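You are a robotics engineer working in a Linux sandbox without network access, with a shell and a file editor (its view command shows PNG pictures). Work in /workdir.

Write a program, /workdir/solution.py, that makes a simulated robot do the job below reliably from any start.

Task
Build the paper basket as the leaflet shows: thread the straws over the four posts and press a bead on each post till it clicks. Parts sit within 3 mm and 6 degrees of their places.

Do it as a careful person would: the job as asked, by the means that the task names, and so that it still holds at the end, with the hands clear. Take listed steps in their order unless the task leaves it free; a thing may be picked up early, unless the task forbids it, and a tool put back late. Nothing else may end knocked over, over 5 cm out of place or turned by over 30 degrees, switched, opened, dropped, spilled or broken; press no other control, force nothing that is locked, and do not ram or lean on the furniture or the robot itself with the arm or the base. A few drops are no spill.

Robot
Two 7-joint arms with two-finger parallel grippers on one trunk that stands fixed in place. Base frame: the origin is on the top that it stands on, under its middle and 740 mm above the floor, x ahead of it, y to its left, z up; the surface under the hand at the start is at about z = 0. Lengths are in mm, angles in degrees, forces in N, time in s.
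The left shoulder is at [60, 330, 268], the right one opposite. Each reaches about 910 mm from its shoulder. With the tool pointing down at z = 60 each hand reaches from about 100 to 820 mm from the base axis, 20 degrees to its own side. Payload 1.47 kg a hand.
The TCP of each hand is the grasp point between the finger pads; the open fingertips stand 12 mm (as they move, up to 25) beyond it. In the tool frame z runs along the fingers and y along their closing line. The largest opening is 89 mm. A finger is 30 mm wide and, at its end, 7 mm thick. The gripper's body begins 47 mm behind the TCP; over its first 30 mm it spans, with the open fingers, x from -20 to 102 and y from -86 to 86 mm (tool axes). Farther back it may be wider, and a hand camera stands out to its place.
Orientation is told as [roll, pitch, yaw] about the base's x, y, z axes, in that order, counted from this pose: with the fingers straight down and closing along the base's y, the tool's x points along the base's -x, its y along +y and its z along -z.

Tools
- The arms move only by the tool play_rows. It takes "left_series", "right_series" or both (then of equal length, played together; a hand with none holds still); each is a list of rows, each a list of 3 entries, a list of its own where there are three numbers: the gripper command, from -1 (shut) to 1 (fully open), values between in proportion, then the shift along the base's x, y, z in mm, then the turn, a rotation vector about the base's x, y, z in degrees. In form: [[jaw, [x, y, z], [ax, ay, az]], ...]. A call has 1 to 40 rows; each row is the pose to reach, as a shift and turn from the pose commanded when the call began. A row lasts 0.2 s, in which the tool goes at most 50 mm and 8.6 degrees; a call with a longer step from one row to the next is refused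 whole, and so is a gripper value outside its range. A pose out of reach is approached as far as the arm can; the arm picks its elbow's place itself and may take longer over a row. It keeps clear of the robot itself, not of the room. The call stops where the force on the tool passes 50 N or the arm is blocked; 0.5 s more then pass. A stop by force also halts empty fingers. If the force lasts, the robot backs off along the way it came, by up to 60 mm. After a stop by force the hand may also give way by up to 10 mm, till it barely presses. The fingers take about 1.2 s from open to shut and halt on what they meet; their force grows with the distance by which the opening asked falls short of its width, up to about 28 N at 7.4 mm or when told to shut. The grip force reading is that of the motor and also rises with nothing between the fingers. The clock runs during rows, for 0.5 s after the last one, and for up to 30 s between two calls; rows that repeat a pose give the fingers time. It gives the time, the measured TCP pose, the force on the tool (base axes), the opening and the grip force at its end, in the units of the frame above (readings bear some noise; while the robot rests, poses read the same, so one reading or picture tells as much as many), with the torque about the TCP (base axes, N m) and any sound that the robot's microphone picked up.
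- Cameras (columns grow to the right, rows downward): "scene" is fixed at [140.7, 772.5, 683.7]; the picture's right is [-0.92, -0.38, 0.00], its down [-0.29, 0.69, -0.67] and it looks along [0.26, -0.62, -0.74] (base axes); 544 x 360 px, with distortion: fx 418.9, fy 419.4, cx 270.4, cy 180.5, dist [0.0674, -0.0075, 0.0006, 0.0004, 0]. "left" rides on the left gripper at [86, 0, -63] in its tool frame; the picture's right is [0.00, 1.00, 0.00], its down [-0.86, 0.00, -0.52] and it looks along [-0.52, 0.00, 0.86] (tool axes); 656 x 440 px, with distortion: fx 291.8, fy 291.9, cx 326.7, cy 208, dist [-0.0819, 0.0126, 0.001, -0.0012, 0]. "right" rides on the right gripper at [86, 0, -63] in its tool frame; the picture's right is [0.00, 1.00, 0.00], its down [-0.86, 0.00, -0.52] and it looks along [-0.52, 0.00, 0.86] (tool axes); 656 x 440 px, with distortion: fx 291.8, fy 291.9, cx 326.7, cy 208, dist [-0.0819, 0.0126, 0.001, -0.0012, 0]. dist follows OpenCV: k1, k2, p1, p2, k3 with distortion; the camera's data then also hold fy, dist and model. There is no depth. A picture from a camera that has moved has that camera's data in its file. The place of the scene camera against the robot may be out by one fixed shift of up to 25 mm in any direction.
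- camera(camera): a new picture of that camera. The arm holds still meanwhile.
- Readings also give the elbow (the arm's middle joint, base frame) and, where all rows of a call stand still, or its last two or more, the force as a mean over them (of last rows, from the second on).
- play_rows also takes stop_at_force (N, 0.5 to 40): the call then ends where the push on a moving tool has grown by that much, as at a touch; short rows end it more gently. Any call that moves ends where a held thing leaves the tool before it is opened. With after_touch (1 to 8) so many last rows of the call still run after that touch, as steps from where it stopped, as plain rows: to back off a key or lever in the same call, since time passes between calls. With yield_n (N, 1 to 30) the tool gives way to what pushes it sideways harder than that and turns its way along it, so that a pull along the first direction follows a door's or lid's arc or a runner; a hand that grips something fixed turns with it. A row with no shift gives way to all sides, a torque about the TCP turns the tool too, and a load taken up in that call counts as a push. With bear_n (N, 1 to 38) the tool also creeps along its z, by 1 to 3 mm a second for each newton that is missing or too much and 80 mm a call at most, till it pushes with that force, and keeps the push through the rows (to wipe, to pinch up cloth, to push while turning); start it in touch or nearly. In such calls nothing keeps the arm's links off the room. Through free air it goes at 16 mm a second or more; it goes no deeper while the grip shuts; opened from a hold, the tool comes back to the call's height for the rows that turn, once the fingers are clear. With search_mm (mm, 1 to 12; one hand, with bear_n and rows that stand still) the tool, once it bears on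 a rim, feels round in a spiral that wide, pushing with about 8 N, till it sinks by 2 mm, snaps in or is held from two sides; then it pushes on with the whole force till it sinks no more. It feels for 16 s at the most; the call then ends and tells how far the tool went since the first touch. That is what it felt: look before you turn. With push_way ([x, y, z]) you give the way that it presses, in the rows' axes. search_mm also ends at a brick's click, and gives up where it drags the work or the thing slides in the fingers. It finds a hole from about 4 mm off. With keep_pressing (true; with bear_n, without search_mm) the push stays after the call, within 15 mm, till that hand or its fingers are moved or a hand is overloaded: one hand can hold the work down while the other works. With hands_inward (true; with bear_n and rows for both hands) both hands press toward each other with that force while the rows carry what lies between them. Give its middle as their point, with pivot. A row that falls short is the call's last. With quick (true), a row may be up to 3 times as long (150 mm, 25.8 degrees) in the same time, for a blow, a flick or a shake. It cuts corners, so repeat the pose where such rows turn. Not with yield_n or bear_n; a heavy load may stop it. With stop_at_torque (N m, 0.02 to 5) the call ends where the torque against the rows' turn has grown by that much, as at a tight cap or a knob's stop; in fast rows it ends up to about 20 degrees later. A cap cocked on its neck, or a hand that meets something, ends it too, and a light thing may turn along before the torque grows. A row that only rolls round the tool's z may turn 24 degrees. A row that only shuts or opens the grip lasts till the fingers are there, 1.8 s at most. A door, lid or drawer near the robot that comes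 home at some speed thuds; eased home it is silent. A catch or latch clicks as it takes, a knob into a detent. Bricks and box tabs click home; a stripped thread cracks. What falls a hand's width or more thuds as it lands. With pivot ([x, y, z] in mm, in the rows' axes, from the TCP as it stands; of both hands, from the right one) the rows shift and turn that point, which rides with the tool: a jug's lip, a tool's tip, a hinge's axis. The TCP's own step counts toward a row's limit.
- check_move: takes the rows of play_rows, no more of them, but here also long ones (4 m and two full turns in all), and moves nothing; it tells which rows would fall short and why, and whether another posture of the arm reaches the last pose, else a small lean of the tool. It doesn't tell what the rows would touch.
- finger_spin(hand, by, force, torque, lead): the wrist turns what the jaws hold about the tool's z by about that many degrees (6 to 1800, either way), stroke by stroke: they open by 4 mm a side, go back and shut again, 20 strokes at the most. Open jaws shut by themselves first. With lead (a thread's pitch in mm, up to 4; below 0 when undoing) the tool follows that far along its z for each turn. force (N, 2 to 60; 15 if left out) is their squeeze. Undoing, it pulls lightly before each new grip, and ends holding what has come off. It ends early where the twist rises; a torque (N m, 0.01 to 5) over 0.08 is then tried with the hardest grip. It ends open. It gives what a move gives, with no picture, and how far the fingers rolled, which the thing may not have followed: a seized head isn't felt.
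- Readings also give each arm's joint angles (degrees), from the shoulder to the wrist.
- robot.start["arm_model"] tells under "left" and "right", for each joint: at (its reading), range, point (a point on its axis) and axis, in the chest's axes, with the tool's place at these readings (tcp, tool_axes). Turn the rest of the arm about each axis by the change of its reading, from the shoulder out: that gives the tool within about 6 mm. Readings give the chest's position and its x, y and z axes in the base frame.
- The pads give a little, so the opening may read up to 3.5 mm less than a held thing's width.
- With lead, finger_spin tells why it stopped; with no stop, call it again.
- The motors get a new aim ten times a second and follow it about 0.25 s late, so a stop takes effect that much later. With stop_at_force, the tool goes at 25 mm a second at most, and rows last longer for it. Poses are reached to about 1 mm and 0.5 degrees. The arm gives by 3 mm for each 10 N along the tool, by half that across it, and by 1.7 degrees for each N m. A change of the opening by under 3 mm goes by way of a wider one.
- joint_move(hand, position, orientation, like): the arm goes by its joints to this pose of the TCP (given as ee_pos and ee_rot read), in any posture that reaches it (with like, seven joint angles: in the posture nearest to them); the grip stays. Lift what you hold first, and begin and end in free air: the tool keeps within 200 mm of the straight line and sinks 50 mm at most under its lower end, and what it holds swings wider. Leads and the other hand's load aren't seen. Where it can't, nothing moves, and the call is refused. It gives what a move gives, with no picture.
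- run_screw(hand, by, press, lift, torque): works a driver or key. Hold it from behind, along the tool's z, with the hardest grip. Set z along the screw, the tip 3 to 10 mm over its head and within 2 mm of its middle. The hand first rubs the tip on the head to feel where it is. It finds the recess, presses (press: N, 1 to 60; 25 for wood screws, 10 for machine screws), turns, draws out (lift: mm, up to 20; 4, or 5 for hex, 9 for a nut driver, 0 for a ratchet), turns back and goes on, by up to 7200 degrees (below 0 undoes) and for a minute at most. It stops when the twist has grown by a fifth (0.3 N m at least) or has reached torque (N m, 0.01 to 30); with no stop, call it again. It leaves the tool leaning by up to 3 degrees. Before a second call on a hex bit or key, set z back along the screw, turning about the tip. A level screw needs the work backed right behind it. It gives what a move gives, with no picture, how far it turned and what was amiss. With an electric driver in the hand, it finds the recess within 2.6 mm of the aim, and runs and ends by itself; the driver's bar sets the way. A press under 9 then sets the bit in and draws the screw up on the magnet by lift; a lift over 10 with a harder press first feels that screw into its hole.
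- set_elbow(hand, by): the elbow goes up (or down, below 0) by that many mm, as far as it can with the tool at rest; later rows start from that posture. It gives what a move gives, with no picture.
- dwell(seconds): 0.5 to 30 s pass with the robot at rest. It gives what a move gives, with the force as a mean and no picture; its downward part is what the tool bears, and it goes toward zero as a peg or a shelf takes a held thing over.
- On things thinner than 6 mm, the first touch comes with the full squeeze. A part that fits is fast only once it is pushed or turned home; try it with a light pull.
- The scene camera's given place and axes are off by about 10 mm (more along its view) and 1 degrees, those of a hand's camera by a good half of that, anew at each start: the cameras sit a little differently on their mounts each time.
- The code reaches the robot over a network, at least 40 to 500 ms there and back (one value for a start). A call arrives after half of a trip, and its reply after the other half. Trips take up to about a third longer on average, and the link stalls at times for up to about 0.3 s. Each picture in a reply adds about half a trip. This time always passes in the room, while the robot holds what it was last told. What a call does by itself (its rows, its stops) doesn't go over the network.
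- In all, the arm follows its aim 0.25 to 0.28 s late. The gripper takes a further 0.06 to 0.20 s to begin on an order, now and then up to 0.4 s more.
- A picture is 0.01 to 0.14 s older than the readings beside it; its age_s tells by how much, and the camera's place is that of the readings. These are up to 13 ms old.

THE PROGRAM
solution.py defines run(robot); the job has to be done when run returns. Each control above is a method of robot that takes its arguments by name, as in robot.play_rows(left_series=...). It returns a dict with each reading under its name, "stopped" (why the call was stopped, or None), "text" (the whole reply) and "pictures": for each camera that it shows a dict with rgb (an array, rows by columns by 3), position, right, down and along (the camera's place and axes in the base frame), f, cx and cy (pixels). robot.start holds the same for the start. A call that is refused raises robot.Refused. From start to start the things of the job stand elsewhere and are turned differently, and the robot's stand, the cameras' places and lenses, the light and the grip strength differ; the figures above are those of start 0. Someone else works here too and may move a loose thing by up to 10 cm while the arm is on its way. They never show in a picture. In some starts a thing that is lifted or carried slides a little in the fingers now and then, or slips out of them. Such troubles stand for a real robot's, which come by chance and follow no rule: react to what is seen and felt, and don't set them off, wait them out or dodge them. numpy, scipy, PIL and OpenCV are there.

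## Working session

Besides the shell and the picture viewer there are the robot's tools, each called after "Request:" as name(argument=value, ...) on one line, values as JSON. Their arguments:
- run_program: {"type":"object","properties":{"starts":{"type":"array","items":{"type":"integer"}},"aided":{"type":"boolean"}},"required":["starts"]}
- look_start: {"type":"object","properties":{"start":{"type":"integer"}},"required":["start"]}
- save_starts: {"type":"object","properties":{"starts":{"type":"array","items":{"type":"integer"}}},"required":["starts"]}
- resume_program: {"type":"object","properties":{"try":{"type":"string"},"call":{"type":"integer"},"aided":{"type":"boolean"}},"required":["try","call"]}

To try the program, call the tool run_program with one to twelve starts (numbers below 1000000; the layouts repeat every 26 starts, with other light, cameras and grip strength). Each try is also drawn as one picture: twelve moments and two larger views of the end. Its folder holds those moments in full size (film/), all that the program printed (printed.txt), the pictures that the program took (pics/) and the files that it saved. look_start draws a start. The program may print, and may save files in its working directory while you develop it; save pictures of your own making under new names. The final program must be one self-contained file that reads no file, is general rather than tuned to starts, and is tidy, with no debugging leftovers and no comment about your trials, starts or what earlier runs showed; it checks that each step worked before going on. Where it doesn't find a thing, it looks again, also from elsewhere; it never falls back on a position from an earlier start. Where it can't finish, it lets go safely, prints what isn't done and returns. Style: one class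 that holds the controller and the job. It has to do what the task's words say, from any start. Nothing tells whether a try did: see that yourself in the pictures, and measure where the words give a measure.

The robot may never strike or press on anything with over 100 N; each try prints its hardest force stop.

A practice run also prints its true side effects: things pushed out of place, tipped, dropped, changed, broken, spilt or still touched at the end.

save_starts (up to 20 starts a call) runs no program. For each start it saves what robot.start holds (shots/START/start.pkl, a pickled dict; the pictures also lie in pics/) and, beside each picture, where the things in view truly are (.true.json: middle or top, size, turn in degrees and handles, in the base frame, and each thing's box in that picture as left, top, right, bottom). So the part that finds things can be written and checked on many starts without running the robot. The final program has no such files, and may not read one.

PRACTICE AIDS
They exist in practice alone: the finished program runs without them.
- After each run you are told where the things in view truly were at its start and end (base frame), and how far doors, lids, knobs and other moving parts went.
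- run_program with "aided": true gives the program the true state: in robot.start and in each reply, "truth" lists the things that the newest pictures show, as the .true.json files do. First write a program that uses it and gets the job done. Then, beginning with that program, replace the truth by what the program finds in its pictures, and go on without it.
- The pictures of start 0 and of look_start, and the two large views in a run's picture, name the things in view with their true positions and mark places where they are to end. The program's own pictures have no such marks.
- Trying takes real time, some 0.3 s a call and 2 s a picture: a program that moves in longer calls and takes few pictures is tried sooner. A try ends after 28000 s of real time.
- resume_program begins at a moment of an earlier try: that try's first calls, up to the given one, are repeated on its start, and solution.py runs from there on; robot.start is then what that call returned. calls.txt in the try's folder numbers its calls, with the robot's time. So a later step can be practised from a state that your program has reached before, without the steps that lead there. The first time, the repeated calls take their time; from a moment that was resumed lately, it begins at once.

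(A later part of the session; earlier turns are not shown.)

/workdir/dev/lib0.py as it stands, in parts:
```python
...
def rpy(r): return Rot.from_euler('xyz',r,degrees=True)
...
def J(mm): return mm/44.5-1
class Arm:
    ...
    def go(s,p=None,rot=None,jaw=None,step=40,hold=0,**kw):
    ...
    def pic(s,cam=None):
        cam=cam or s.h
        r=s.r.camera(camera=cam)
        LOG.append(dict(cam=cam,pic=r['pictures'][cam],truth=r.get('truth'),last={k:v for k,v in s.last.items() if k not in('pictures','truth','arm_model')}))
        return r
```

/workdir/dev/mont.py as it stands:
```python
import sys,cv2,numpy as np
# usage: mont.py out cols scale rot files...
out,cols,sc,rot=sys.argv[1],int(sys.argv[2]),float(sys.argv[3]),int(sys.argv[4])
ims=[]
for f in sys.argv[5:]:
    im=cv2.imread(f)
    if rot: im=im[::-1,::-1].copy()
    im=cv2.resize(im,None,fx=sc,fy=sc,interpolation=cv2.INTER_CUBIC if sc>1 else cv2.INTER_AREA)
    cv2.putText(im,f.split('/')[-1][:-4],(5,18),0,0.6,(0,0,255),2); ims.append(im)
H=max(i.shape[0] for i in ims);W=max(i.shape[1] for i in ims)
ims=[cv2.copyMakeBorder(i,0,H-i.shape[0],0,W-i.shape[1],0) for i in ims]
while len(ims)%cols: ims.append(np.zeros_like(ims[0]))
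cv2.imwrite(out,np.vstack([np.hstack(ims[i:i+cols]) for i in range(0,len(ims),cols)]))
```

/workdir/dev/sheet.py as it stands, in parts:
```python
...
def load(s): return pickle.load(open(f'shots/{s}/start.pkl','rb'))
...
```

View /workdir/dev/b.png

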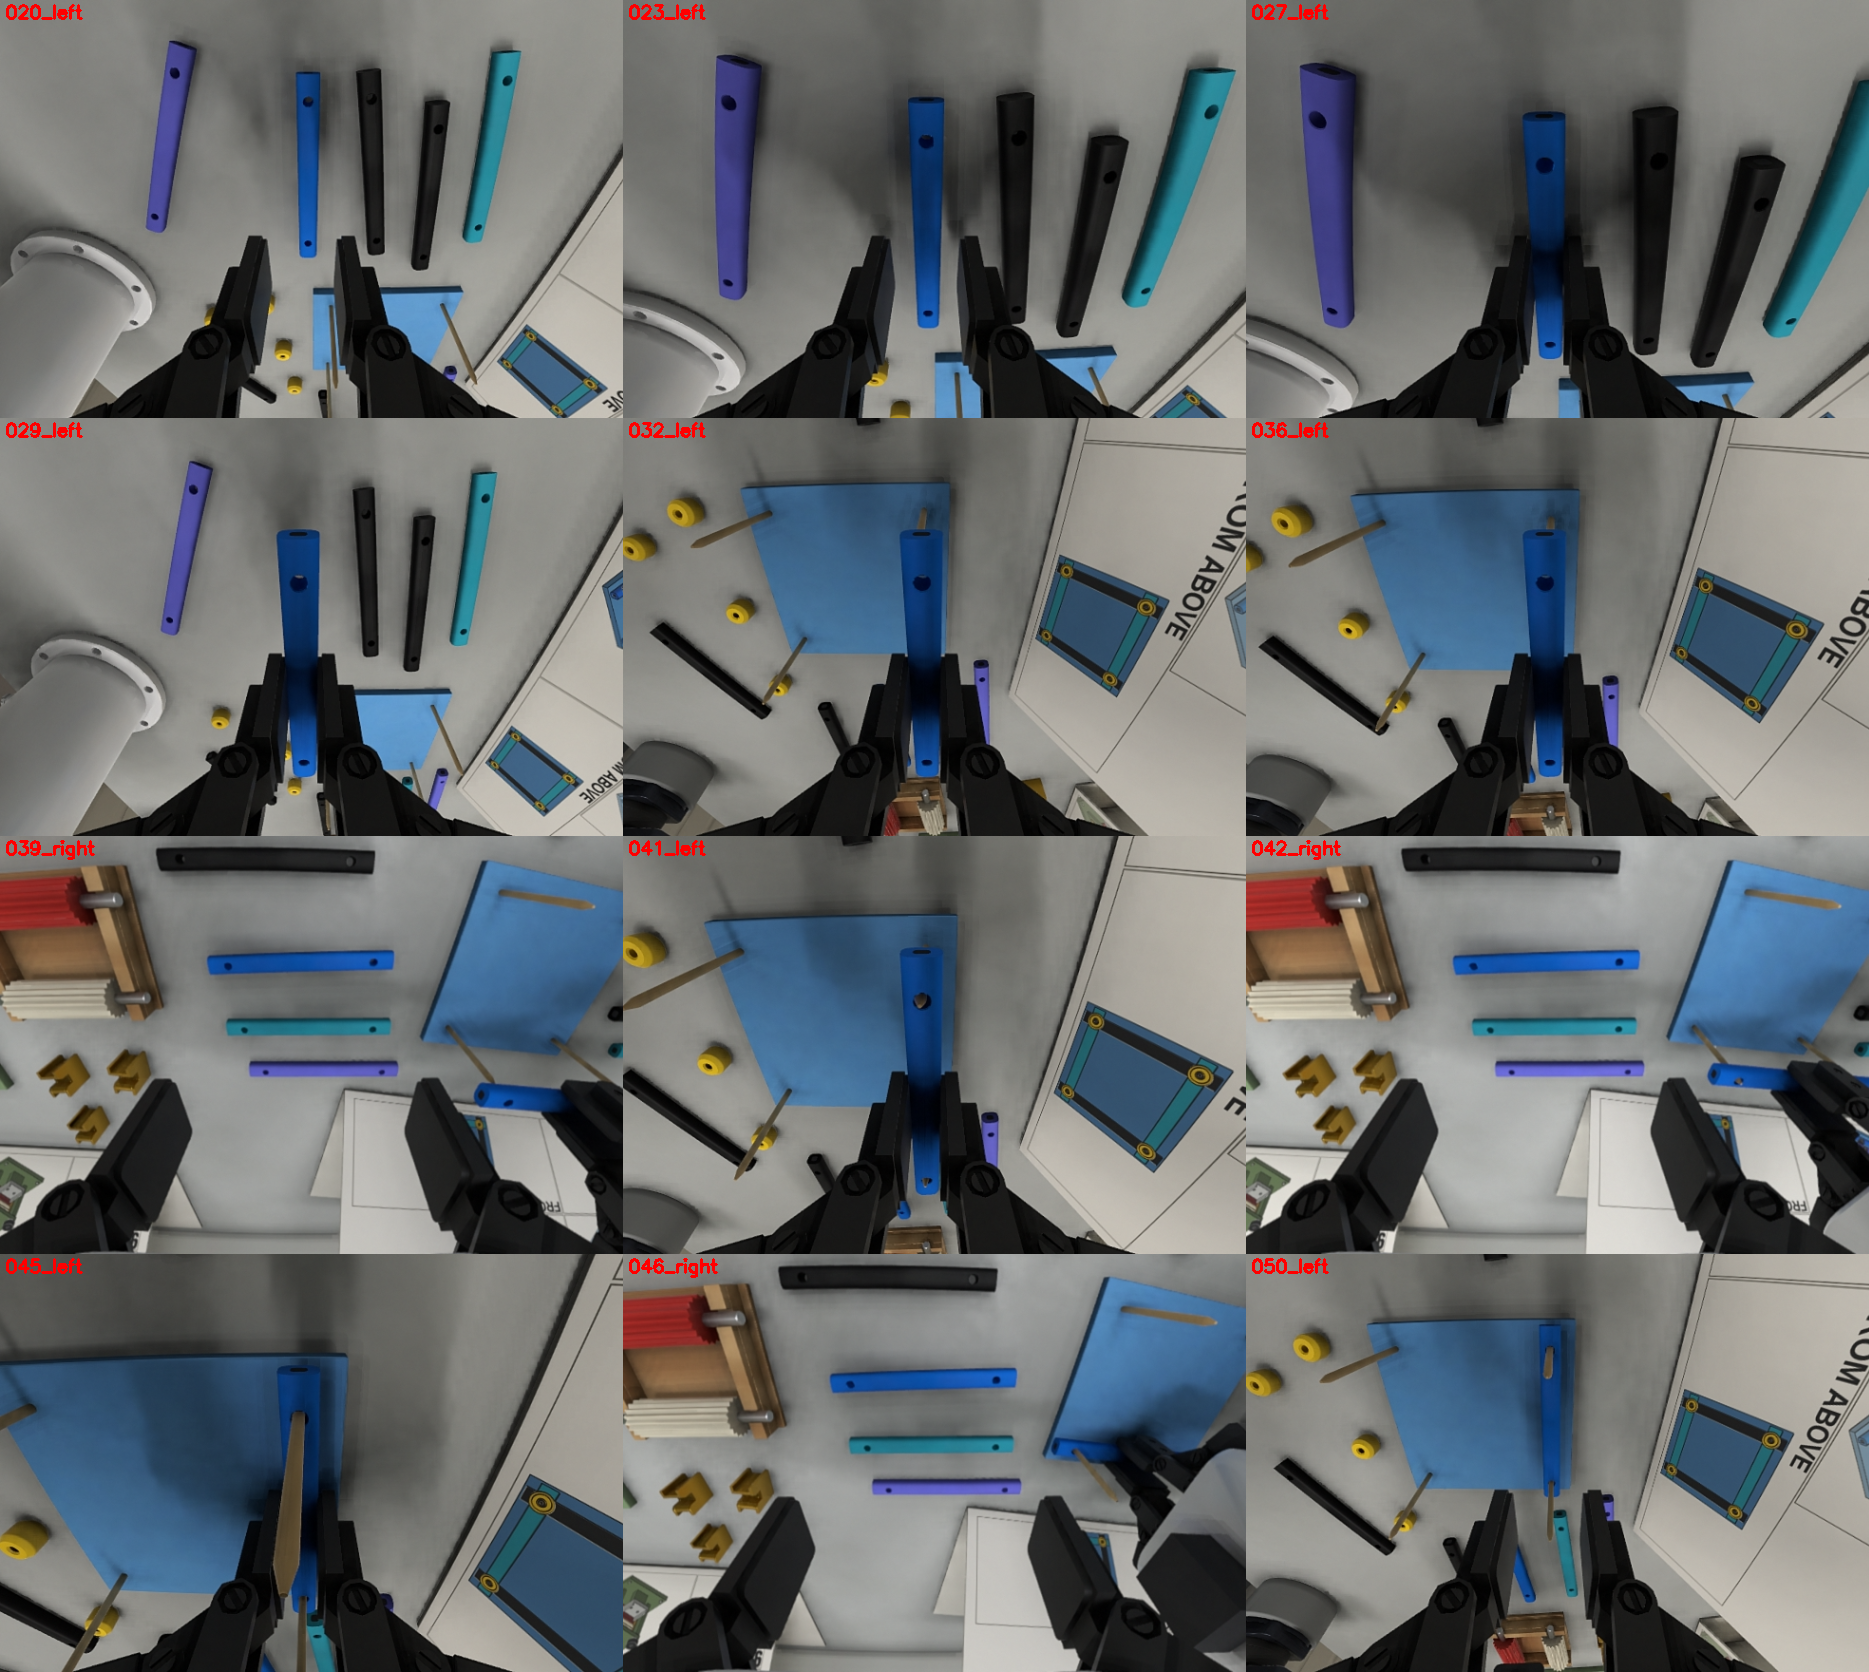

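```bash
cd /workdir; cat dev/lib0.py > solution.py; cat >> solution.py <<'E'
def run(robot):
    for h in ('left','right'):
        A=Arm(robot,h)
        cmd=A.p.copy(); cR=A.R
        def mv(p,rot=None,step=40,hold=0,ease=False,**kw):
            nonlocal cmd,cR
            p=np.array(p,float); R=cR if rot is None else rpy(rot)
            d=p-cmd; rv=(R*cR.inv()).as_rotvec(degrees=True)
            n=max(1,int(np.ceil(max(np.linalg.norm(d)/step,np.linalg.norm(rv)/8)*(1.6 if ease else 1))))
            f=np.arange(1,n+1)/n
            if ease: f=(1-np.cos(np.pi*f))/2
            rows=[[-0.4,(d*t).tolist(),(rv*t).tolist()] for t in f]; rows+=[rows[-1]]*hold
            r=robot.play_rows(**{h+'_series':rows},**kw); cmd=p;cR=R
            print(h,'mv',d.round(1),'step',step,'hold',hold,'ease',ease,kw,'err',(np.array(r[h+'_ee_pos'])-cmd).round(1),(rpy(r[h+'_ee_rot'])*cR.inv()).as_rotvec(degrees=True).round(1),r['clock'])
        def dw(t=0.5):
            r=robot.dwell(seconds=t); print('      dwell',(np.array(r[h+'_ee_pos'])-cmd).round(1),(rpy(r[h+'_ee_rot'])*cR.inv()).as_rotvec(degrees=True).round(1),r[h+'_wrist_force'])
        mv([330,400 if h=='left' else 60,220],[0,0,-90]); dw(); dw(); dw(2)
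        mv([370,230,190]); dw(); dw(); dw(2)
        mv([370,230,160]); dw(); dw()
        mv([300,400,190],ease=True); dw(); dw()
        mv([370,230,190],ease=True); dw(); dw()
        mv([370,230,160],step=5); dw(); dw()
        for d in ([.5,0,0],[.5,0,0],[-1,0,0],[0,1,0],[0,-.5,0],[0,-.5,0]):
            mv(cmd+d); dw()
        for i in range(6): mv(cmd+[0,0,-3],step=1,stop_at_force=3)
        mv(cmd+[0,0,18],step=5)
        for i in range(6): mv(cmd+[0,0,-3],step=1)
        mv(cmd+[0,0,18],step=5,hold=5)
        for i in range(3): mv(cmd+[0,0,-6],step=2,stop_at_force=3)
        mv([330,520,250] if h=='left' else [330,20,250])
E
```

```text
(no output)
```

Request:
run_program(starts=[0], aided=true)

```text
start 0: the program ran to its end; ended at 140 s after 100 calls; force stops 0; side effects: none; picture: runs/007_start0/film.png
truly, at the start (base frame, mm): basket base middle [323.0, 231.0, 38.0], turned -97.0 degrees; blue straw middle [316.0, 59.0, 6.0], turned -88.0 degrees; blue straw middle [275.0, 414.0, 6.0], turned -97.0 degrees; black straw middle [354.0, 390.0, 6.0], turned -90.0 degrees; black straw middle [160.0, 154.0, 6.0], turned -66.0 degrees; purple straw middle [190.0, 444.0, 6.0], turned -119.0 degrees; purple straw middle [410.0, 78.0, 6.0], turned -90.0 degrees; black straw middle [253.0, 39.0, 6.0], turned -91.0 degrees; black straw middle [317.0, 411.0, 6.0], turned -89.0 degrees; teal straw middle [391.0, 414.0, 6.0], turned -89.0 degrees; teal straw middle [368.0, 65.0, 6.0], turned -90.0 degrees; wooden bead middle [169.0, 280.0, 8.0], turned -31.0 degrees; wooden bead middle [221.0, 297.0, 8.0], turned 23.0 degrees; wooden bead middle [224.0, 219.0, 8.0], turned 7.0 degrees; wooden bead middle [223.0, 138.0, 8.0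], turned -30.0 degrees; leaflet middle [565.0, 289.0, 133.0], turned -100.0 degrees
truly, at the end (base frame, mm): basket base middle [323.0, 231.0, 38.0], turned -97.0 degrees; blue straw middle [316.0, 59.0, 6.0], turned -88.0 degrees; blue straw middle [275.0, 414.0, 6.0], turned -97.0 degrees; black straw middle [354.0, 390.0, 6.0], turned -90.0 degrees; black straw middle [160.0, 154.0, 6.0], turned -66.0 degrees; purple straw middle [190.0, 444.0, 6.0], turned -119.0 degrees; purple straw middle [410.0, 78.0, 6.0], turned -90.0 degrees; black straw middle [253.0, 39.0, 6.0], turned -91.0 degrees; black straw middle [317.0, 411.0, 6.0], turned -89.0 degrees; teal straw middle [391.0, 414.0, 6.0], turned -89.0 degrees; teal straw middle [368.0, 65.0, 6.0], turned -90.0 degrees; wooden bead middle [169.0, 280.0, 8.0], turned -31.0 degrees; wooden bead middle [221.0, 297.0, 8.0], turned 23.0 degrees; wooden bead middle [224.0, 219.0, 8.0], turned 7.0 degrees; wooden bead middle [223.0, 138.0, 8.0], turned -30.0 degrees; top roller middle [336.0, -110.0, 21.0], turned 180.0 degrees
.0
      dwell [ 32.9 -80.8 -17.1] [ 0.   0.  -0.1] [-0.1, -0.7, 0.0]
right mv [0. 1. 0.] step 40 hold 0 ease False {} err [ 32.3 -79.7 -16.8] [ 0.   0.  -0.1] 110.0
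      dwell [ 32.3 -79.9 -16.9] [ 0.   0.  -0.1] [-0.3, 0.1, 0.1]
right mv [ 0.  -0.5  0. ] step 40 hold 0 ease False {} err [ 32.8 -80.4 -17. ] [ 0.   0.  -0.1] 112.1
      dwell [ 32.8 -80.3 -16.9] [ 0.   0.  -0.1] [0.3, 1.0, 0.3]
right mv [ 0.  -0.5  0. ] step 40 hold 0 ease False {} err [ 31.7 -80.  -17.4] [ 0.   0.  -0.1] 114.1
      dwell [ 31.8 -80.1 -17.5] [ 0.   0.  -0.1] [0.3, 0.2, -0.6]
right mv [ 0.  0. -3.] step 1 hold 0 ease False {'stop_at_force': 3} err [ 32.3 -82.1 -18.4] [ 0.   0.  -0.1] 116.6
right mv [ 0.  0. -3.] step 1 hold 0 ease False {'stop_at_force': 3} err [ 32.4 -81.7 -16.3] [ 0.   0.  -0.1] 117.8
right mv [ 0.  0. -3.] step 1 hold 0 ease False {'stop_at_force': 3} err [ 32.3 -81.8 -16.7] [ 0.   0.  -0.1] 119.1
right mv [ 0.  0. -3.] step 1 hold 0 ease False {'stop_at_force': 3} err [ 32.4 -81.7 -16.7] [ 0.   0.1 -0.1] 120.4
right mv [ 0.  0. -3.] step 1 hold 0 ease False {'stop_at_force': 3} err [ 32.3 -81.7 -16.6] [ 0.   0.  -0.1] 121.6
right mv [ 0.  0. -3.] step 1 hold 0 ease False {'stop_at_force': 3} err [ 32.4 -81.5 -16.3] [ 0.   0.  -0.1] 122.9
right mv [ 0.  0. 18.] step 5 hold 0 ease False {} err [ 32.5 -81.1 -16.3] [ 0.   0.  -0.1] 124.3
right mv [ 0.  0. -3.] step 1 hold 0 ease False {} err [ 32.6 -81.2 -16.5] [ 0.   0.  -0.1] 125.6
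right mv [ 0.  0. -3.] step 1 hold 0 ease False {} err [ 32.5 -81.3 -17.5] [ 0.   0.  -0.1] 126.9
right mv [ 0.  0. -3.] step 1 hold 0 ease False {} err [ 31.9 -81.6 -16.3] [ 0.   0.  -0.1] 128.2
right mv [ 0.  0. -3.] step 1 hold 0 ease False {} err [ 32.5 -81.4 -17.1] [ 0.   0.1 -0.1] 129.4
right mv [ 0.  0. -3.] step 1 hold 0 ease False {} err [ 32.4 -81.1 -17.3] [ 0.   0.  -0.1] 130.6
right mv [ 0.  0. -3.] step 1 hold 0 ease False {} err [ 31.  -80.2 -16.6] [ 0.   0.  -0.1] 131.9
right mv [ 0.  0. 18.] step 5 hold 5 ease False {} err [ 32.3 -81.8 -17.4] [ 0.   0.  -0.1] 134.4
right mv [ 0.  0. -6.] step 2 hold 0 ease False {'stop_at_force': 3} err [ 33.1 -82.3 -17. ] [ 0.1 -0.  -0.1] 135.7
right mv [ 0.  0. -6.] step 2 hold 0 ease False {'stop_at_force': 3} err [ 32.9 -82.4 -16.6] [ 0.   0.1 -0.1] 136.9
right mv [ 0.  0. -6.] step 2 hold 0 ease False {'stop_at_force': 3} err [ 32.3 -81.1 -17. ] [ 0.   0.  -0.1] 138.2
right mv [ -40. -210.  108.] step 40 hold 0 ease False {} err [ 30.3 -82.4 -15.6] [ 0.1 -0.  -0.1] 140.2
```

```bash
cd /workdir; cat runs/007_start0/printed.txt | cut -c1-150
```

```text
left mv [-64.8 -16.4 -58.4] step 40 hold 0 ease False {} err [-0.2 -1.   0. ] [ 0.1 -0.1 -0.2] 3.0
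      dwell [ 0.  -1.1  0.2] [0. 0. 0.] [0.6, -0.6, 0.2]
      dwell [ 0.  -1.1  0.2] [0. 0. 0.] [-0.3, 0.2, 0.2]
      dwell [ 0.  -1.1  0.2] [0. 0. 0.] [-0.6, 0.1, 0.0]
left mv [  40. -170.  -30.] step 40 hold 0 ease False {} err [-0.7  2.6  0.5] [0. 0. 0.] 10.5
      dwell [-1.   2.6  0.5] [0. 0. 0.] [-0.2, 0.7, 0.9]
      dwell [-1.   2.6  0.5] [0. 0. 0.] [-0.3, -0.2, -0.5]
      dwell [-1.   2.6  0.5] [0. 0. 0.] [1.0, 1.0, 0.0]
left mv [  0.   0. -30.] step 40 hold 0 ease False {} err [-1.  -1.   0.7] [0. 0. 0.] 17.1
      dwell [-1.  -1.   0.7] [0. 0. 0.] [0.0, -0.5, 0.8]
      dwell [-1.  -1.   0.7] [0. 0. 0.] [-1.2, -0.2, -0.4]
left mv [-70. 170.  30.] step 40 hold 0 ease True {} err [ 0.4 -1.  -2. ] [-0.1 -0.1  0. ] 21.7
      dwell [ 0.6 -1.3 -2.1] [0. 0. 0.] [0.4, 0.7, 0.5]
      dwell [ 0.6 -1.3 -2.1] [0. 0. 0.] [0.7, 0.4, 0.4]
left mv [  70. -170.    0.] step 40 hold 0 ease True {} err [ 1.  -1.2  0. ] [0.1 0.  0. ] 26.4
      dwell [ 0.9 -0.9 -0.1] [0. 0. 0.] [0.2, 0.3, 1.2]
      dwell [ 0.9 -0.9 -0.1] [0. 0. 0.] [-0.2, -0.9, -0.3]
left mv [  0.   0. -30.] step 5 hold 0 ease False {} err [-0.1 -1.2  0.2] [-0.   0.1  0. ] 30.8
      dwell [-0.1 -1.1  0.2] [0. 0. 0.] [-0.2, -0.2, 0.2]
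      dwell [-0.1 -1.1  0.1] [0. 0. 0.] [-0.4, -0.3, 0.3]
left mv [0.5 0.  0. ] step 40 hold 0 ease False {} err [ 0.3 -0.9  0.2] [0. 0. 0.] 34.0
      dwell [ 0.2 -0.9  0.2] [0. 0. 0.] [-0.3, -0.2, -0.7]
left mv [0.5 0.  0. ] step 40 hold 0 ease False {} err [ 0.5 -0.4  1.4] [0. 0. 0.] 36.0
      dwell [ 0.5 -0.5  1.3] [0. 0. 0.] [0.6, -0.5, 0.0]
left mv [-1.  0.  0.] step 40 hold 0 ease False {} err [ 0.  -0.1  1.1] [0. 0. 0.] 38.0
      dwell [0.  0.  1.1] [0. 0. 0.] [-1.0, 0.4, -0.8]
left mv [0. 1. 0.] step 40 hold 0 ease False {} err [ 0.  -1.   1.1] [0. 0. 0.] 40.0
      dwell [ 0.  -1.   1.1] [0. 0. 0.] [0.5, -0.1, -0.7]
left mv [ 0.  -0.5  0. ] step 40 hold 0 ease False {} err [-0.2 -0.4  0.1] [0. 0. 0.] 42.0
      dwell [-0.2 -0.4  0.2] [0. 0. 0.] [1.1, -0.6, -0.9]
left mv [ 0.  -0.5  0. ] step 40 hold 0 ease False {} err [-0.2  0.1  0.2] [0. 0. 0.] 44.0
      dwell [-0.2  0.1  0.2] [0. 0. 0.] [0.1, -0.1, 0.3]
left mv [ 0.  0. -3.] step 1 hold 0 ease False {'stop_at_force': 3} err [1.2 0.3 0.2] [0. 0. 0.] 46.4
left mv [ 0.  0. -3.] step 1 hold 0 ease False {'stop_at_force': 3} err [-0.2  0.  -0.1] [0. 0. 0.] 47.7
left mv [ 0.  0. -3.] step 1 hold 0 ease False {'stop_at_force': 3} err [0.5 0.1 0.5] [0. 0. 0.] 49.1
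left mv [ 0.  0. -3.] step 1 hold 0 ease False {'stop_at_force': 3} err [-0.1  0.3  0.6] [0. 0. 0.] 50.4
left mv [ 0.  0. -3.] step 1 hold 0 ease False {'stop_at_force': 3} err [1.3 0.8 0.1] [0.1 0.1 0. ] 51.6
left mv [ 0.  0. -3.] step 1 hold 0 ease False {'stop_at_force': 3} err [0.1 0.3 0.6] [0. 0. 0.] 52.9
left mv [ 0.  0. 18.] step 5 hold 0 ease False {} err [-0.4  0.4  0.2] [0. 0. 0.] 54.4
left mv [ 0.  0. -3.] step 1 hold 0 ease False {} err [ 0.5 -0.1  0.1] [0. 0. 0.] 55.7
left mv [ 0.  0. -3.] step 1 hold 0 ease False {} err [ 0.5  0.1 -0.2] [0. 0. 0.] 57.0
left mv [ 0.  0. -3.] step 1 hold 0 ease False {} err [ 1.  -1.2 -0.2] [0. 0. 0.] 58.2
left mv [ 0.  0. -3.] step 1 hold 0 ease False {} err [-0.1 -0.3  0.7] [0. 0. 0.] 59.5
left mv [ 0.  0. -3.] step 1 hold 0 ease False {} err [-0.6 -0.3  0. ] [-0.   0.1  0. ] 60.7
left mv [ 0.  0. -3.] step 1 hold 0 ease False {} err [ 0.1 -0.2  0.6] [0. 0. 0.] 62.0
left mv [ 0.  0. 18.] step 5 hold 5 ease False {} err [ 0.9 -1.1  0.5] [0. 0. 0.] 64.4
left mv [ 0.  0. -6.] step 2 hold 0 ease False {'stop_at_force': 3} err [0.7 0.1 0.3] [0. 0. 0.] 65.7
left mv [ 0.  0. -6.] step 2 hold 0 ease False {'stop_at_force': 3} err [ 0.  -1.1  1.6] [0. 0. 0.] 67.0
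left mv [ 0.  0. -6.] step 2 hold 0 ease False {'stop_at_force': 3} err [ 0.2 -0.4 -0.1] [0. 0. 0.] 68.3
left mv [-40. 290. 108.] step 40 hold 0 ease False {} err [ 0.2 -0.7  1. ] [-0.2 -0.   0. ] 70.5
right mv [-59.1  16.1 -78.3] step 40 hold 0 ease False {} err [0.8 0.7 0.1] [-0.2  0.1 -0.3] 73.7
      dwell [1.1 0.6 0.3] [-0.1  0.1 -0.1] [-0.7, 0.6, -0.5]
      dwell [1.  0.6 0.3] [-0.1  0.1 -0.1] [0.2, -0.1, 0.1]
      dwell [1.1 0.6 0.3] [-0.1  0.1 -0.1] [-0.4, -0.9, -0.3]
right mv [ 40. 170. -30.] step 40 hold 0 ease False {} err [0.2 1.3 1.8] [-0.3  0.2 -0.1] 80.7
      dwell [0.3 1.5 2.1] [-0.1  0.1 -0.1] [0.4, 0.3, 0.0]
      dwell [0.3 1.5 2.1] [-0.1  0.1 -0.1] [-0.7, -0.1, -0.1]
      dwell [0.3 1.5 2.1] [-0.1  0.1 -0.1] [0.7, 0.1, -0.4]
right mv [  0.   0. -30.] step 40 hold 0 ease False {} err [0.2 0.3 2.6] [-0.1  0.1 -0.1] 87.2
      dwell [0.1 0.3 2.4] [-0.1  0.1 -0.1] [-0.4, -0.5, -0.1]
      dwell [0.2 0.3 2.5] [-0.1  0.1 -0.1] [0.0, -0.3, -0.7]
right mv [-70. 170.  30.] step 40 hold 0 ease True {} err [ 33.4 -78.8 -14.5] [ 0.   0.  -0.1] 91.4
      dwell [ 33.6 -79.  -14.4] [ 0.   0.1 -0.1] [0.6, 0.2, 0.1]
      dwell [ 33.6 -78.9 -14.4] [ 0.   0.1 -0.1] [0.5, -0.3, 0.8]
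right mv [  70. -170.    0.] step 40 hold 0 ease True {} err [ 33.1 -79.7 -16.9] [ 0.   0.  -0.1] 96.7
      dwell [ 33.1 -79.7 -16.8] [ 0.   0.  -0.1] [0.1, 0.0, -0.1]
      dwell [ 33.1 -79.7 -16.8] [ 0.   0.  -0.1] [-0.2, 0.1, 1.0]
right mv [  0.   0. -30.] step 5 hold 0 ease False {} err [ 31.8 -81.  -17.5] [ 0.   0.1 -0.1] 100.9
      dwell [ 31.9 -80.8 -17. ] [ 0.   0.  -0.1] [0.1, -0.3, 0.0]
      dwell [ 31.9 -80.8 -17.1] [ 0.   0.  -0.1] [-0.7, 0.7, 0.1]
right mv [0.5 0.  0. ] step 40 hold 0 ease False {} err [ 32.5 -80.7 -17. ] [ 0.   0.  -0.1] 104.0
      dwell [ 32.4 -80.8 -17.1] [ 0.   0.  -0.1] [-0.5, 0.5, 0.5]
right mv [0.5 0.  0. ] step 40 hold 0 ease False {} err [ 31.9 -80.7 -17.1] [ 0.   0.  -0.1] 106.0
      dwell [ 31.9 -80.8 -17.1] [ 0.   0.  -0.1] [0.3, -0.5, 0.3]
right mv [-1.  0.  0.] step 40 hold 0 ease False {} err [ 32.9 -80.8 -17.1] [ 0.   0.  -0.1] 108.0
      dwell [ 32.9 -80.8 -17.1] [ 0.   0.  -0.1] [-0.1, -0.7, 0.0]
right mv [0. 1. 0.] step 40 hold 0 ease False {} err [ 32.3 -79.7 -16.8] [ 0.   0.  -0.1] 110.0
      dwell [ 32.3 -79.9 -16.9] [ 0.   0.  -0.1] [-0.3, 0.1, 0.1]
right mv [ 0.  -0.5  0. ] step 40 hold 0 ease False {} err [ 32.8 -80.4 -17. ] [ 0.   0.  -0.1] 112.1
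      dwell [ 32.8 -80.3 -16.9] [ 0.   0.  -0.1] [0.3, 1.0, 0.3]
right mv [ 0.  -0.5  0. ] step 40 hold 0 ease False {} err [ 31.7 -80.  -17.4] [ 0.   0.  -0.1] 114.1
      dwell [ 31.8 -80.1 -17.5] [ 0.   0.  -0.1] [0.3, 0.2, -0.6]
right mv [ 0.  0. -3.] step 1 hold 0 ease False {'stop_at_force': 3} err [ 32.3 -82.1 -18.4] [ 0.   0.  -0.1] 116.6
right mv [ 0.  0. -3.] step 1 hold 0 ease False {'stop_at_force': 3} err [ 32.4 -81.7 -16.3] [ 0.   0.  -0.1] 117.8
right mv [ 0.  0. -3.] step 1 hold 0 ease False {'stop_at_force': 3} err [ 32.3 -81.8 -16.7] [ 0.   0.  -0.1] 119.1
right mv [ 0.  0. -3.] step 1 hold 0 ease False {'stop_at_force': 3} err [ 32.4 -81.7 -16.7] [ 0.   0.1 -0.1] 120.4
right mv [ 0.  0. -3.] step 1 hold 0 ease False {'stop_at_force': 3} err [ 32.3 -81.7 -16.6] [ 0.   0.  -0.1] 121.6
right mv [ 0.  0. -3.] step 1 hold 0 ease False {'stop_at_force': 3} err [ 32.4 -81.5 -16.3] [ 0.   0.  -0.1] 122.9
right mv [ 0.  0. 18.] step 5 hold 0 ease False {} err [ 32.5 -81.1 -16.3] [ 0.   0.  -0.1] 124.3
right mv [ 0.  0. -3.] step 1 hold 0 ease False {} err [ 32.6 -81.2 -16.5] [ 0.   0.  -0.1] 125.6
right mv [ 0.  0. -3.] step 1 hold 0 ease False {} err [ 32.5 -81.3 -17.5] [ 0.   0.  -0.1] 126.9
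right mv [ 0.  0. -3.] step 1 hold 0 ease False {} err [ 31.9 -81.6 -16.3] [ 0.   0.  -0.1] 128.2
right mv [ 0.  0. -3.] step 1 hold 0 ease False {} err [ 32.5 -81.4 -17.1] [ 0.   0.1 -0.1] 129.4
right mv [ 0.  0. -3.] step 1 hold 0 ease False {} err [ 32.4 -81.1 -17.3] [ 0.   0.  -0.1] 130.6
right mv [ 0.  0. -3.] step 1 hold 0 ease False {} err [ 31.  -80.2 -16.6] [ 0.   0.  -0.1] 131.9
right mv [ 0.  0. 18.] step 5 hold 5 ease False {} err [ 32.3 -81.8 -17.4] [ 0.   0.  -0.1] 134.4
right mv [ 0.  0. -6.] step 2 hold 0 ease False {'stop_at_force': 3} err [ 33.1 -82.3 -17. ] [ 0.1 -0.  -0.1] 135.7
right mv [ 0.  0. -6.] step 2 hold 0 ease False {'stop_at_force': 3} err [ 32.9 -82.4 -16.6] [ 0.   0.1 -0.1] 136.9
right mv [ 0.  0. -6.] step 2 hold 0 ease False {'stop_at_force': 3} err [ 32.3 -81.1 -17. ] [ 0.   0.  -0.1] 138.2
right mv [ -40. -210.  108.] step 40 hold 0 ease False {} err [ 30.3 -82.4 -15.6] [ 0.1 -0.  -0.1] 140.2
```

```bash
cd /workdir; cat dev/lib0.py > solution.py; cat >> solution.py <<'E'
def chk(A,poses,jaw=J(28)):
    rows=[]
    for p,R in poses:
        rows.append([jaw,(np.array(p)-A.p).tolist(),(R*A.R.inv()).as_rotvec(degrees=True).tolist()])
    return A.r.check_move(**{A.h+'_series':rows})
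def ok(r): return 'short' not in r['text']
def ori(yaw,pitch=0,roll=0): return Rot.from_euler('ZYX',[yaw,pitch,roll],degrees=True)
def run(robot):
    L=Arm(robot,'left'); R=Arm(robot,'right')
    R.go([330,-250,300],[0,0,-90],jaw=J(28))
    L.go([330,400,200],[0,0,-120],jaw=J(28))
    r=chk(L,[([300,400,120],ori(-90)),([300,400,27],ori(-90))]); print(r)
    r=chk(L,[([160,400,120],ori(-90)),([160,400,27],ori(-90))]); print(r)
    out={}
    xs=[140,170,200,230,260,290]; ys=[130,180,230,280,330,380,430,480]
    for yaw in(-90,-270):
        print('left yaw',yaw)
        for y in ys:
            s=''
            for x in xs:
                r=chk(L,[([x,y,120],ori(yaw)),([x,y,27],ori(yaw))]); out['L',yaw,x,y]=r['text']; s+=' o' if ok(r) else ' X'
            print(y,s)
    L.go([150,700,250],[0,0,-90])
    print(L.last['text'])
    R.go([330,150,200],[0,0,-90])
    for yaw,pitch in((-90,0),(-90,-30),(-90,30)):
        print('right yaw',yaw,pitch)
        for y in ys:
            s=''
            for x in xs:
                r=chk(R,[([x,y,100],ori(yaw,pitch)),([x,y,27],ori(yaw,pitch))]); out['R',yaw,pitch,x,y]=r['text']; s+=' o' if ok(r) else ' X'
            print(y,s)
    R.pic('scene')
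    pickle.dump(out,open('out.pkl','wb'))
E
```

```text
(no output)
```

Request:
run_program(starts=[0], aided=true)

```text
start 0: the program ran to its end; ended at 51 s after 247 calls; force stops 0; side effects: none; picture: runs/008_start0/film.png
truly, at the start (base frame, mm): basket base middle [323.0, 231.0, 38.0], turned -97.0 degrees; blue straw middle [316.0, 59.0, 6.0], turned -88.0 degrees; blue straw middle [275.0, 414.0, 6.0], turned -97.0 degrees; black straw middle [354.0, 390.0, 6.0], turned -90.0 degrees; black straw middle [160.0, 154.0, 6.0], turned -66.0 degrees; purple straw middle [190.0, 444.0, 6.0], turned -119.0 degrees; purple straw middle [410.0, 78.0, 6.0], turned -90.0 degrees; black straw middle [253.0, 39.0, 6.0], turned -91.0 degrees; black straw middle [317.0, 411.0, 6.0], turned -89.0 degrees; teal straw middle [391.0, 414.0, 6.0], turned -89.0 degrees; teal straw middle [368.0, 65.0, 6.0], turned -90.0 degrees; wooden bead middle [169.0, 280.0, 8.0], turned -31.0 degrees; wooden bead middle [221.0, 297.0, 8.0], turned 23.0 degrees; wooden bead middle [224.0, 219.0, 8.0], turned 7.0 degrees; wooden bead middle [223.0, 138.0, 8.0], turned -30.0 degrees; leaflet middle [565.0, 289.0, 133.0], turned -100.0 degrees
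truly, at the end (base frame, mm): basket base middle [323.0, 231.0, 38.0], turned -97.0 degrees; blue straw middle [316.0, 59.0, 6.0], turned -88.0 degrees; blue straw middle [275.0, 414.0, 6.0], turned -97.0 degrees; black straw middle [354.0, 390.0, 6.0], turned -90.0 degrees; black straw middle [160.0, 154.0, 6.0], turned -66.0 degrees; purple straw middle [410.0, 78.0, 6.0], turned -90.0 degrees; black straw middle [253.0, 39.0, 6.0], turned -91.0 degrees; black straw middle [317.0, 411.0, 6.0], turned -89.0 degrees; teal straw middle [391.0, 414.0, 6.0], turned -89.0 degrees; teal straw middle [368.0, 65.0, 6.0], turned -90.0 degrees; wooden bead middle [169.0, 280.0, 8.0], turned -31.0 degrees; wooden bead middle [224.0, 219.0, 8.0], turned 7.0 degrees; wooden bead middle [223.0, 138.0, 8.0], turned -30.0 degrees; leaflet middle [565.0, 289.0, 133.0], turned -100.0 degrees; bearing block middle [408.0, -90.0, 14.0], turned -96.0 degrees; top roller middle [336.0, -110.0, 21.0], turned 180.0 degrees
.0, 11.0]}, {'name': 'wooden bead', 'centre': [169.0, 280.0, 8.0], 'size': [17.0, 17.0, 15.0], 'yaw': -31.0, 'tilt': 0, 'foot_top_z': [0.0, 15.0]}, {'name': 'wooden bead', 'centre': [221.0, 297.0, 8.0], 'size': [17.0, 17.0, 15.0], 'yaw': 23.0, 'tilt': 0, 'foot_top_z': [0.0, 15.0]}, {'name': 'wooden bead', 'centre': [224.0, 219.0, 8.0], 'size': [17.0, 17.0, 15.0], 'yaw': 7.0, 'tilt': 0, 'foot_top_z': [0.0, 15.0]}, {'name': 'wooden bead', 'centre': [223.0, 138.0, 8.0], 'size': [17.0, 17.0, 15.0], 'yaw': -30.0, 'tilt': 0, 'foot_top_z': [0.0, 15.0]}, {'name': 'leaflet', 'centre': [565.0, 289.0, 133.0], 'size': [420.0, 193.0, 265.0], 'yaw': -100.0, 'tilt': 0, 'foot_top_z': [0.0, 265.0]}], 'pictures': {}}
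left yaw -90
130  o o o o o o
180  X X o o o o
230  X X X o o o
280  X X X X o o
330  X X X X o o
380  X X X X o o
430  X X X o o o
480  X o o o o o
left yaw -270
130  o o o o o o
180  X o o o o o
230  X X X o o o
280  X X X o o o
330  X X X X o o
380  X X X o o o
430  X X X o o o
480  X o o o o o
left cmd [150. 700. 250.] [  0.   0. -90.] got [152.3, 697.6, 250.0] [0.2, 0.0, -89.9] F [0.3, -0.1, -0.2] T [0.02, 0.01, 0.01] op 27.6 0.1 t 25.4
clock: 25.4
left_ee_pos: [152.3, 697.6, 250.0]
left_ee_rot: [0.2, 0.0, -89.9]
left_wrist_force: [0.3, -0.1, -0.2]
left_torque: [0.02, 0.01, 0.01]
left_opening: 27.6
left_finger_force: 0.1
left_joint angles: [-31.3, -24.2, -39.2, 131.3, -16.0, 68.6, 28.2]
left_elbow: [-27.1, 315.9, 549.8]
right_ee_pos: [329.9, -251.5, 299.9]
right_ee_rot: [-0.1, -0.2, -89.9]
right_wrist_force: [-0.6, 0.1, 0.0]
right_torque: [0.01, 0.01, -0.01]
right_opening: 27.3
right_finger_force: 0.2
right_joint angles: [20.9, -39.4, -3.3, 139.0, -2.3, 80.5, -71.3]
right_elbow: [-74.5, -384.4, 530.9]
left joints allow a turn about the tool's z of: [250.0, -160.0]
chest position: [-0.0, 0.0, 268.3]
chest axes: [[1.0, 0.0, 0.0], [0.0, 1.0, 0.0], [0.0, 0.0, 1.0]]
right cmd [330. 150. 200.] [  0.   0. -90.] got [332.6, 153.2, 201.3] [0.0, 0.1, -90.0] F [0.1, -0.1, 0.6] T [-0.02, 0.01, 0.0] op 27.3 0.0 t 28.4
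right yaw -90 0
130  o o o o o o
180  X o o o o o
230  X X X o o o
280  X X X o o o
330  X X X o o o
380  X X X X X X
430  X X X X X X
480  X X X X X X
right yaw -90 -30
130  X X o o o o
180  X X X o o o
230  X X o o o X
280  X X X X X X
330  X X X X X X
380  X X X X X X
430  X X X X X X
480  X X X X X X
right yaw -90 30
130  o o o o o o
180  X o o o o o
230  X o o o o o
280  X X o o o o
330  X X X o o o
380  X X X o o o
430  X X o o o o
480  X X o o o X
```

```bash
cd /workdir; cat runs/008_start0/printed.txt | sed "s/'truth'.*//" | cut -c1-900 | grep -v '^right_\|^chest'
```

```text
right cmd [ 330. -250.  300.] [  0.   0. -90.] got [329.7, -252.0, 299.7] [0.0, -0.1, -90.1] F [1.2, -0.4, -0.9] T [0.05, -0.03, 0.02] op 27.3 0.0 t 3.0
left cmd [330. 400. 200.] [   0.    0. -120.] got [329.5, 399.0, 200.6] [-0.1, 0.1, -120.3] F [1.0, 0.2, 0.9] T [0.0, -0.01, -0.03] op 27.6 0.0 t 6.7
{'stopped': None, 'text': 'every row is in reach', 'every row is in reach': '', 
{'stopped': None, 'text': 'left hand would fall short: row 2 (row 2: joint 2, 4 at its end (1 is at the shoulder); short by 94.0 mm and 0.0 degrees; no clear posture reaches the last pose from here; it does with the tool turned by [0.0, 15.0, 0.0] degrees about the base axes)', 'left hand would fall short': 'row 2 (row 2: joint 2, 4 at its end (1 is at the shoulder); short by 94.0 mm and 0.0 degrees; no clear posture reaches the last pose from here; it does with the tool turned by [0.0, 15.0, 0.0] degrees about the base axes)', 
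left yaw -90
130  o o o o o o
180  X X o o o o
230  X X X o o o
280  X X X X o o
330  X X X X o o
380  X X X X o o
430  X X X o o o
480  X o o o o o
left yaw -270
130  o o o o o o
180  X o o o o o
230  X X X o o o
280  X X X o o o
330  X X X X o o
380  X X X o o o
430  X X X o o o
480  X o o o o o
left cmd [150. 700. 250.] [  0.   0. -90.] got [152.3, 697.6, 250.0] [0.2, 0.0, -89.9] F [0.3, -0.1, -0.2] T [0.02, 0.01, 0.01] op 27.6 0.1 t 25.4
clock: 25.4
left_ee_pos: [152.3, 697.6, 250.0]
left_ee_rot: [0.2, 0.0, -89.9]
left_wrist_force: [0.3, -0.1, -0.2]
left_torque: [0.02, 0.01, 0.01]
left_opening: 27.6
left_finger_force: 0.1
left_joint angles: [-31.3, -24.2, -39.2, 131.3, -16.0, 68.6, 28.2]
left_elbow: [-27.1, 315.9, 549.8]
left joints allow a turn about the tool's z of: [250.0, -160.0]
right cmd [330. 150. 200.] [  0.   0. -90.] got [332.6, 153.2, 201.3] [0.0, 0.1, -90.0] F [0.1, -0.1, 0.6] T [-0.02, 0.01, 0.0] op 27.3 0.0 t 28.4
right yaw -90 0
130  o o o o o o
180  X o o o o o
230  X X X o o o
280  X X X o o o
330  X X X o o o
380  X X X X X X
430  X X X X X X
480  X X X X X X
right yaw -90 -30
130  X X o o o o
180  X X X o o o
230  X X o o o X
280  X X X X X X
330  X X X X X X
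380  X X X X X X
430  X X X X X X
480  X X X X X X
right yaw -90 30
130  o o o o o o
180  X o o o o o
230  X o o o o o
280  X X o o o o
330  X X X o o o
380  X X X o o o
430  X X o o o o
480  X X o o o X
```

```bash
cd /workdir; python3 - <<'E'
import pickle,re
o=pickle.load(open('runs/008_start0/out.pkl','rb'))
for k,v in o.items():
    if 'short' in v and ((k[0]=='L' and k[1]==-90 and k[3] in(180,280,430)) or (k[0]=='R' and k[2] in(0,30) and k[4] in (180,230,280,380))): print(k,v[27:].replace('(1 is at the shoulder)','').replace('no clear posture reaches the last pose from here','NCP').replace('degrees','d').replace('about the base axes','')[:190])
E
python3 dev/mont.py dev/b.png 2 1.5 0 runs/008_start0/pics/*scene.png
```

```text
('L', -90, 140, 180)  row 2 (row 2: joint 4, 7 at its end ; short by 78.0 mm and 0.0 d; another posture of the arm reaches the last pose)
('L', -90, 170, 180)  row 2 (row 2: joint 4, 7 at its end ; short by 34.0 mm and 0.0 d; another posture of the arm reaches the last pose)
('L', -90, 140, 280)  row 1, 2 (row 1: the arm would meet the robot's body; short by 68.0 mm and 8.0 d; NCP)
('L', -90, 170, 280)  row 1, 2 (row 1: the arm would meet the robot's body; short by 21.0 mm and 3.0 d; NCP; it does with the tool turned by [0.0, 30.0, 0.0] d )
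('L', -90, 200, 280)  row 2 (row 2: joint 2, 4 at its end ; short by 67.0 mm and 0.0 d; another posture of the arm reaches the last pose)
('L', -90, 230, 280)  row 2 (row 2: the arm would meet the robot's body; short by 7.0 mm and 0.0 d; another posture of the arm reaches the last pose)
('L', -90, 140, 430)  row 2 (row 2: joint 2, 4 at its end ; short by 90.0 mm and 0.0 d; another posture of the arm reaches the last pose)
('L', -90, 170, 430)  row 2 (row 2: joint 2, 4 at its end ; short by 65.0 mm and 0.0 d; another posture of the arm reaches the last pose)
('L', -90, 200, 430)  row 2 (row 2: joint 2, 4 at its end ; short by 23.0 mm and 0.0 d; another posture of the arm reaches the last pose)
('R', -90, 0, 140, 180) : row 1, 2 (row 1: the arm would meet the other arm; short by 18.0 mm and 0.0 d; NCP; it does with the tool turned by [0.0, 15.0, 0.0] d )
('R', -90, 0, 140, 230) : row 1, 2 (row 1: the arm would meet the other arm; short by 66.0 mm and 0.0 d; NCP; it does with the tool turned by [0.0, 15.0, 0.0] d )
('R', -90, 0, 170, 230) : row 1, 2 (row 1: the arm would meet the other arm; short by 39.0 mm and 0.0 d; NCP; it does with the tool turned by [0.0, 15.0, 0.0] d )
('R', -90, 0, 200, 230) : row 1, 2 (row 1: the arm would meet the other arm; short by 7.0 mm and 0.0 d; another posture of the arm reaches the last pose)
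('R', -90, 0, 140, 280) : row 1, 2 (row 1: the arm would meet the other arm; short by 87.0 mm and 0.0 d; NCP)
('R', -90, 0, 170, 280) : row 1, 2 (row 1: the arm would meet the other arm; short by 53.0 mm and 0.0 d; NCP; it does with the tool turned by [0.0, 30.0, 0.0] d )
('R', -90, 0, 200, 280) : row 1, 2 (row 1: the arm would meet the other arm; short by 19.0 mm and 0.0 d; another posture of the arm reaches the last pose)
('R', -90, 0, 140, 380) : row 1, 2 (row 1: the arm would meet the other arm; short by 99.0 mm and 0.0 d; NCP)
('R', -90, 0, 170, 380) : row 1, 2 (row 1: the arm would meet the robot's body; short by 61.0 mm and 0.0 d; NCP)
('R', -90, 0, 200, 380) : row 2 (row 2: the arm would meet the other arm; short by 24.0 mm and 0.0 d; NCP; it does with the tool turned by [21.0, 21.0, 0.0] d )
('R', -90, 0, 230, 380) : row 1, 2 (row 1: the arm is stretched; short by 9.0 mm and 0.0 d; NCP; it does with the tool turned by [15.0, 0.0, 0.0] d )
('R', -90, 0, 260, 380) : row 1, 2 (row 1: the arm is stretched; short by 19.0 mm and 0.0 d; NCP; it does with the tool turned by [15.0, 0.0, 0.0] d )
('R', -90, 0, 290, 380) : row 1, 2 (row 1: the arm is stretched; short by 29.0 mm and 0.0 d; NCP; it does with the tool turned by [30.0, 0.0, 0.0] d )
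('R', -90, 30, 140, 180) : row 1 (row 1: the arm would meet the other arm; short by 21.0 mm and 3.0 d; another posture of the arm reaches the last pose)
('R', -90, 30, 140, 230) : row 1 (row 1: the arm would meet the other arm; short by 34.0 mm and 4.0 d; another posture of the arm reaches the last pose)
('R', -90, 30, 140, 280) : row 1, 2 (row 1: the arm would meet the other arm; short by 64.0 mm and 7.0 d; NCP)
('R', -90, 30, 170, 280) : row 1 (row 1: the arm would meet the other arm; short by 18.0 mm and 2.0 d; another posture of the arm reaches the last pose)
('R', -90, 30, 140, 380) : row 1, 2 (row 1: the arm would meet the other arm; short by 113.0 mm and 11.0 d; NCP)
('R', -90, 30, 170, 380) : row 1, 2 (row 1: the arm would meet the other arm; short by 79.0 mm and 8.0 d; NCP)
('R', -90, 30, 200, 380) : row 1, 2 (row 1: the arm would meet the other arm; short by 15.0 mm and 2.0 d; NCP; it does with the tool turned by [0.0, 13.0, 7.0] d )
```

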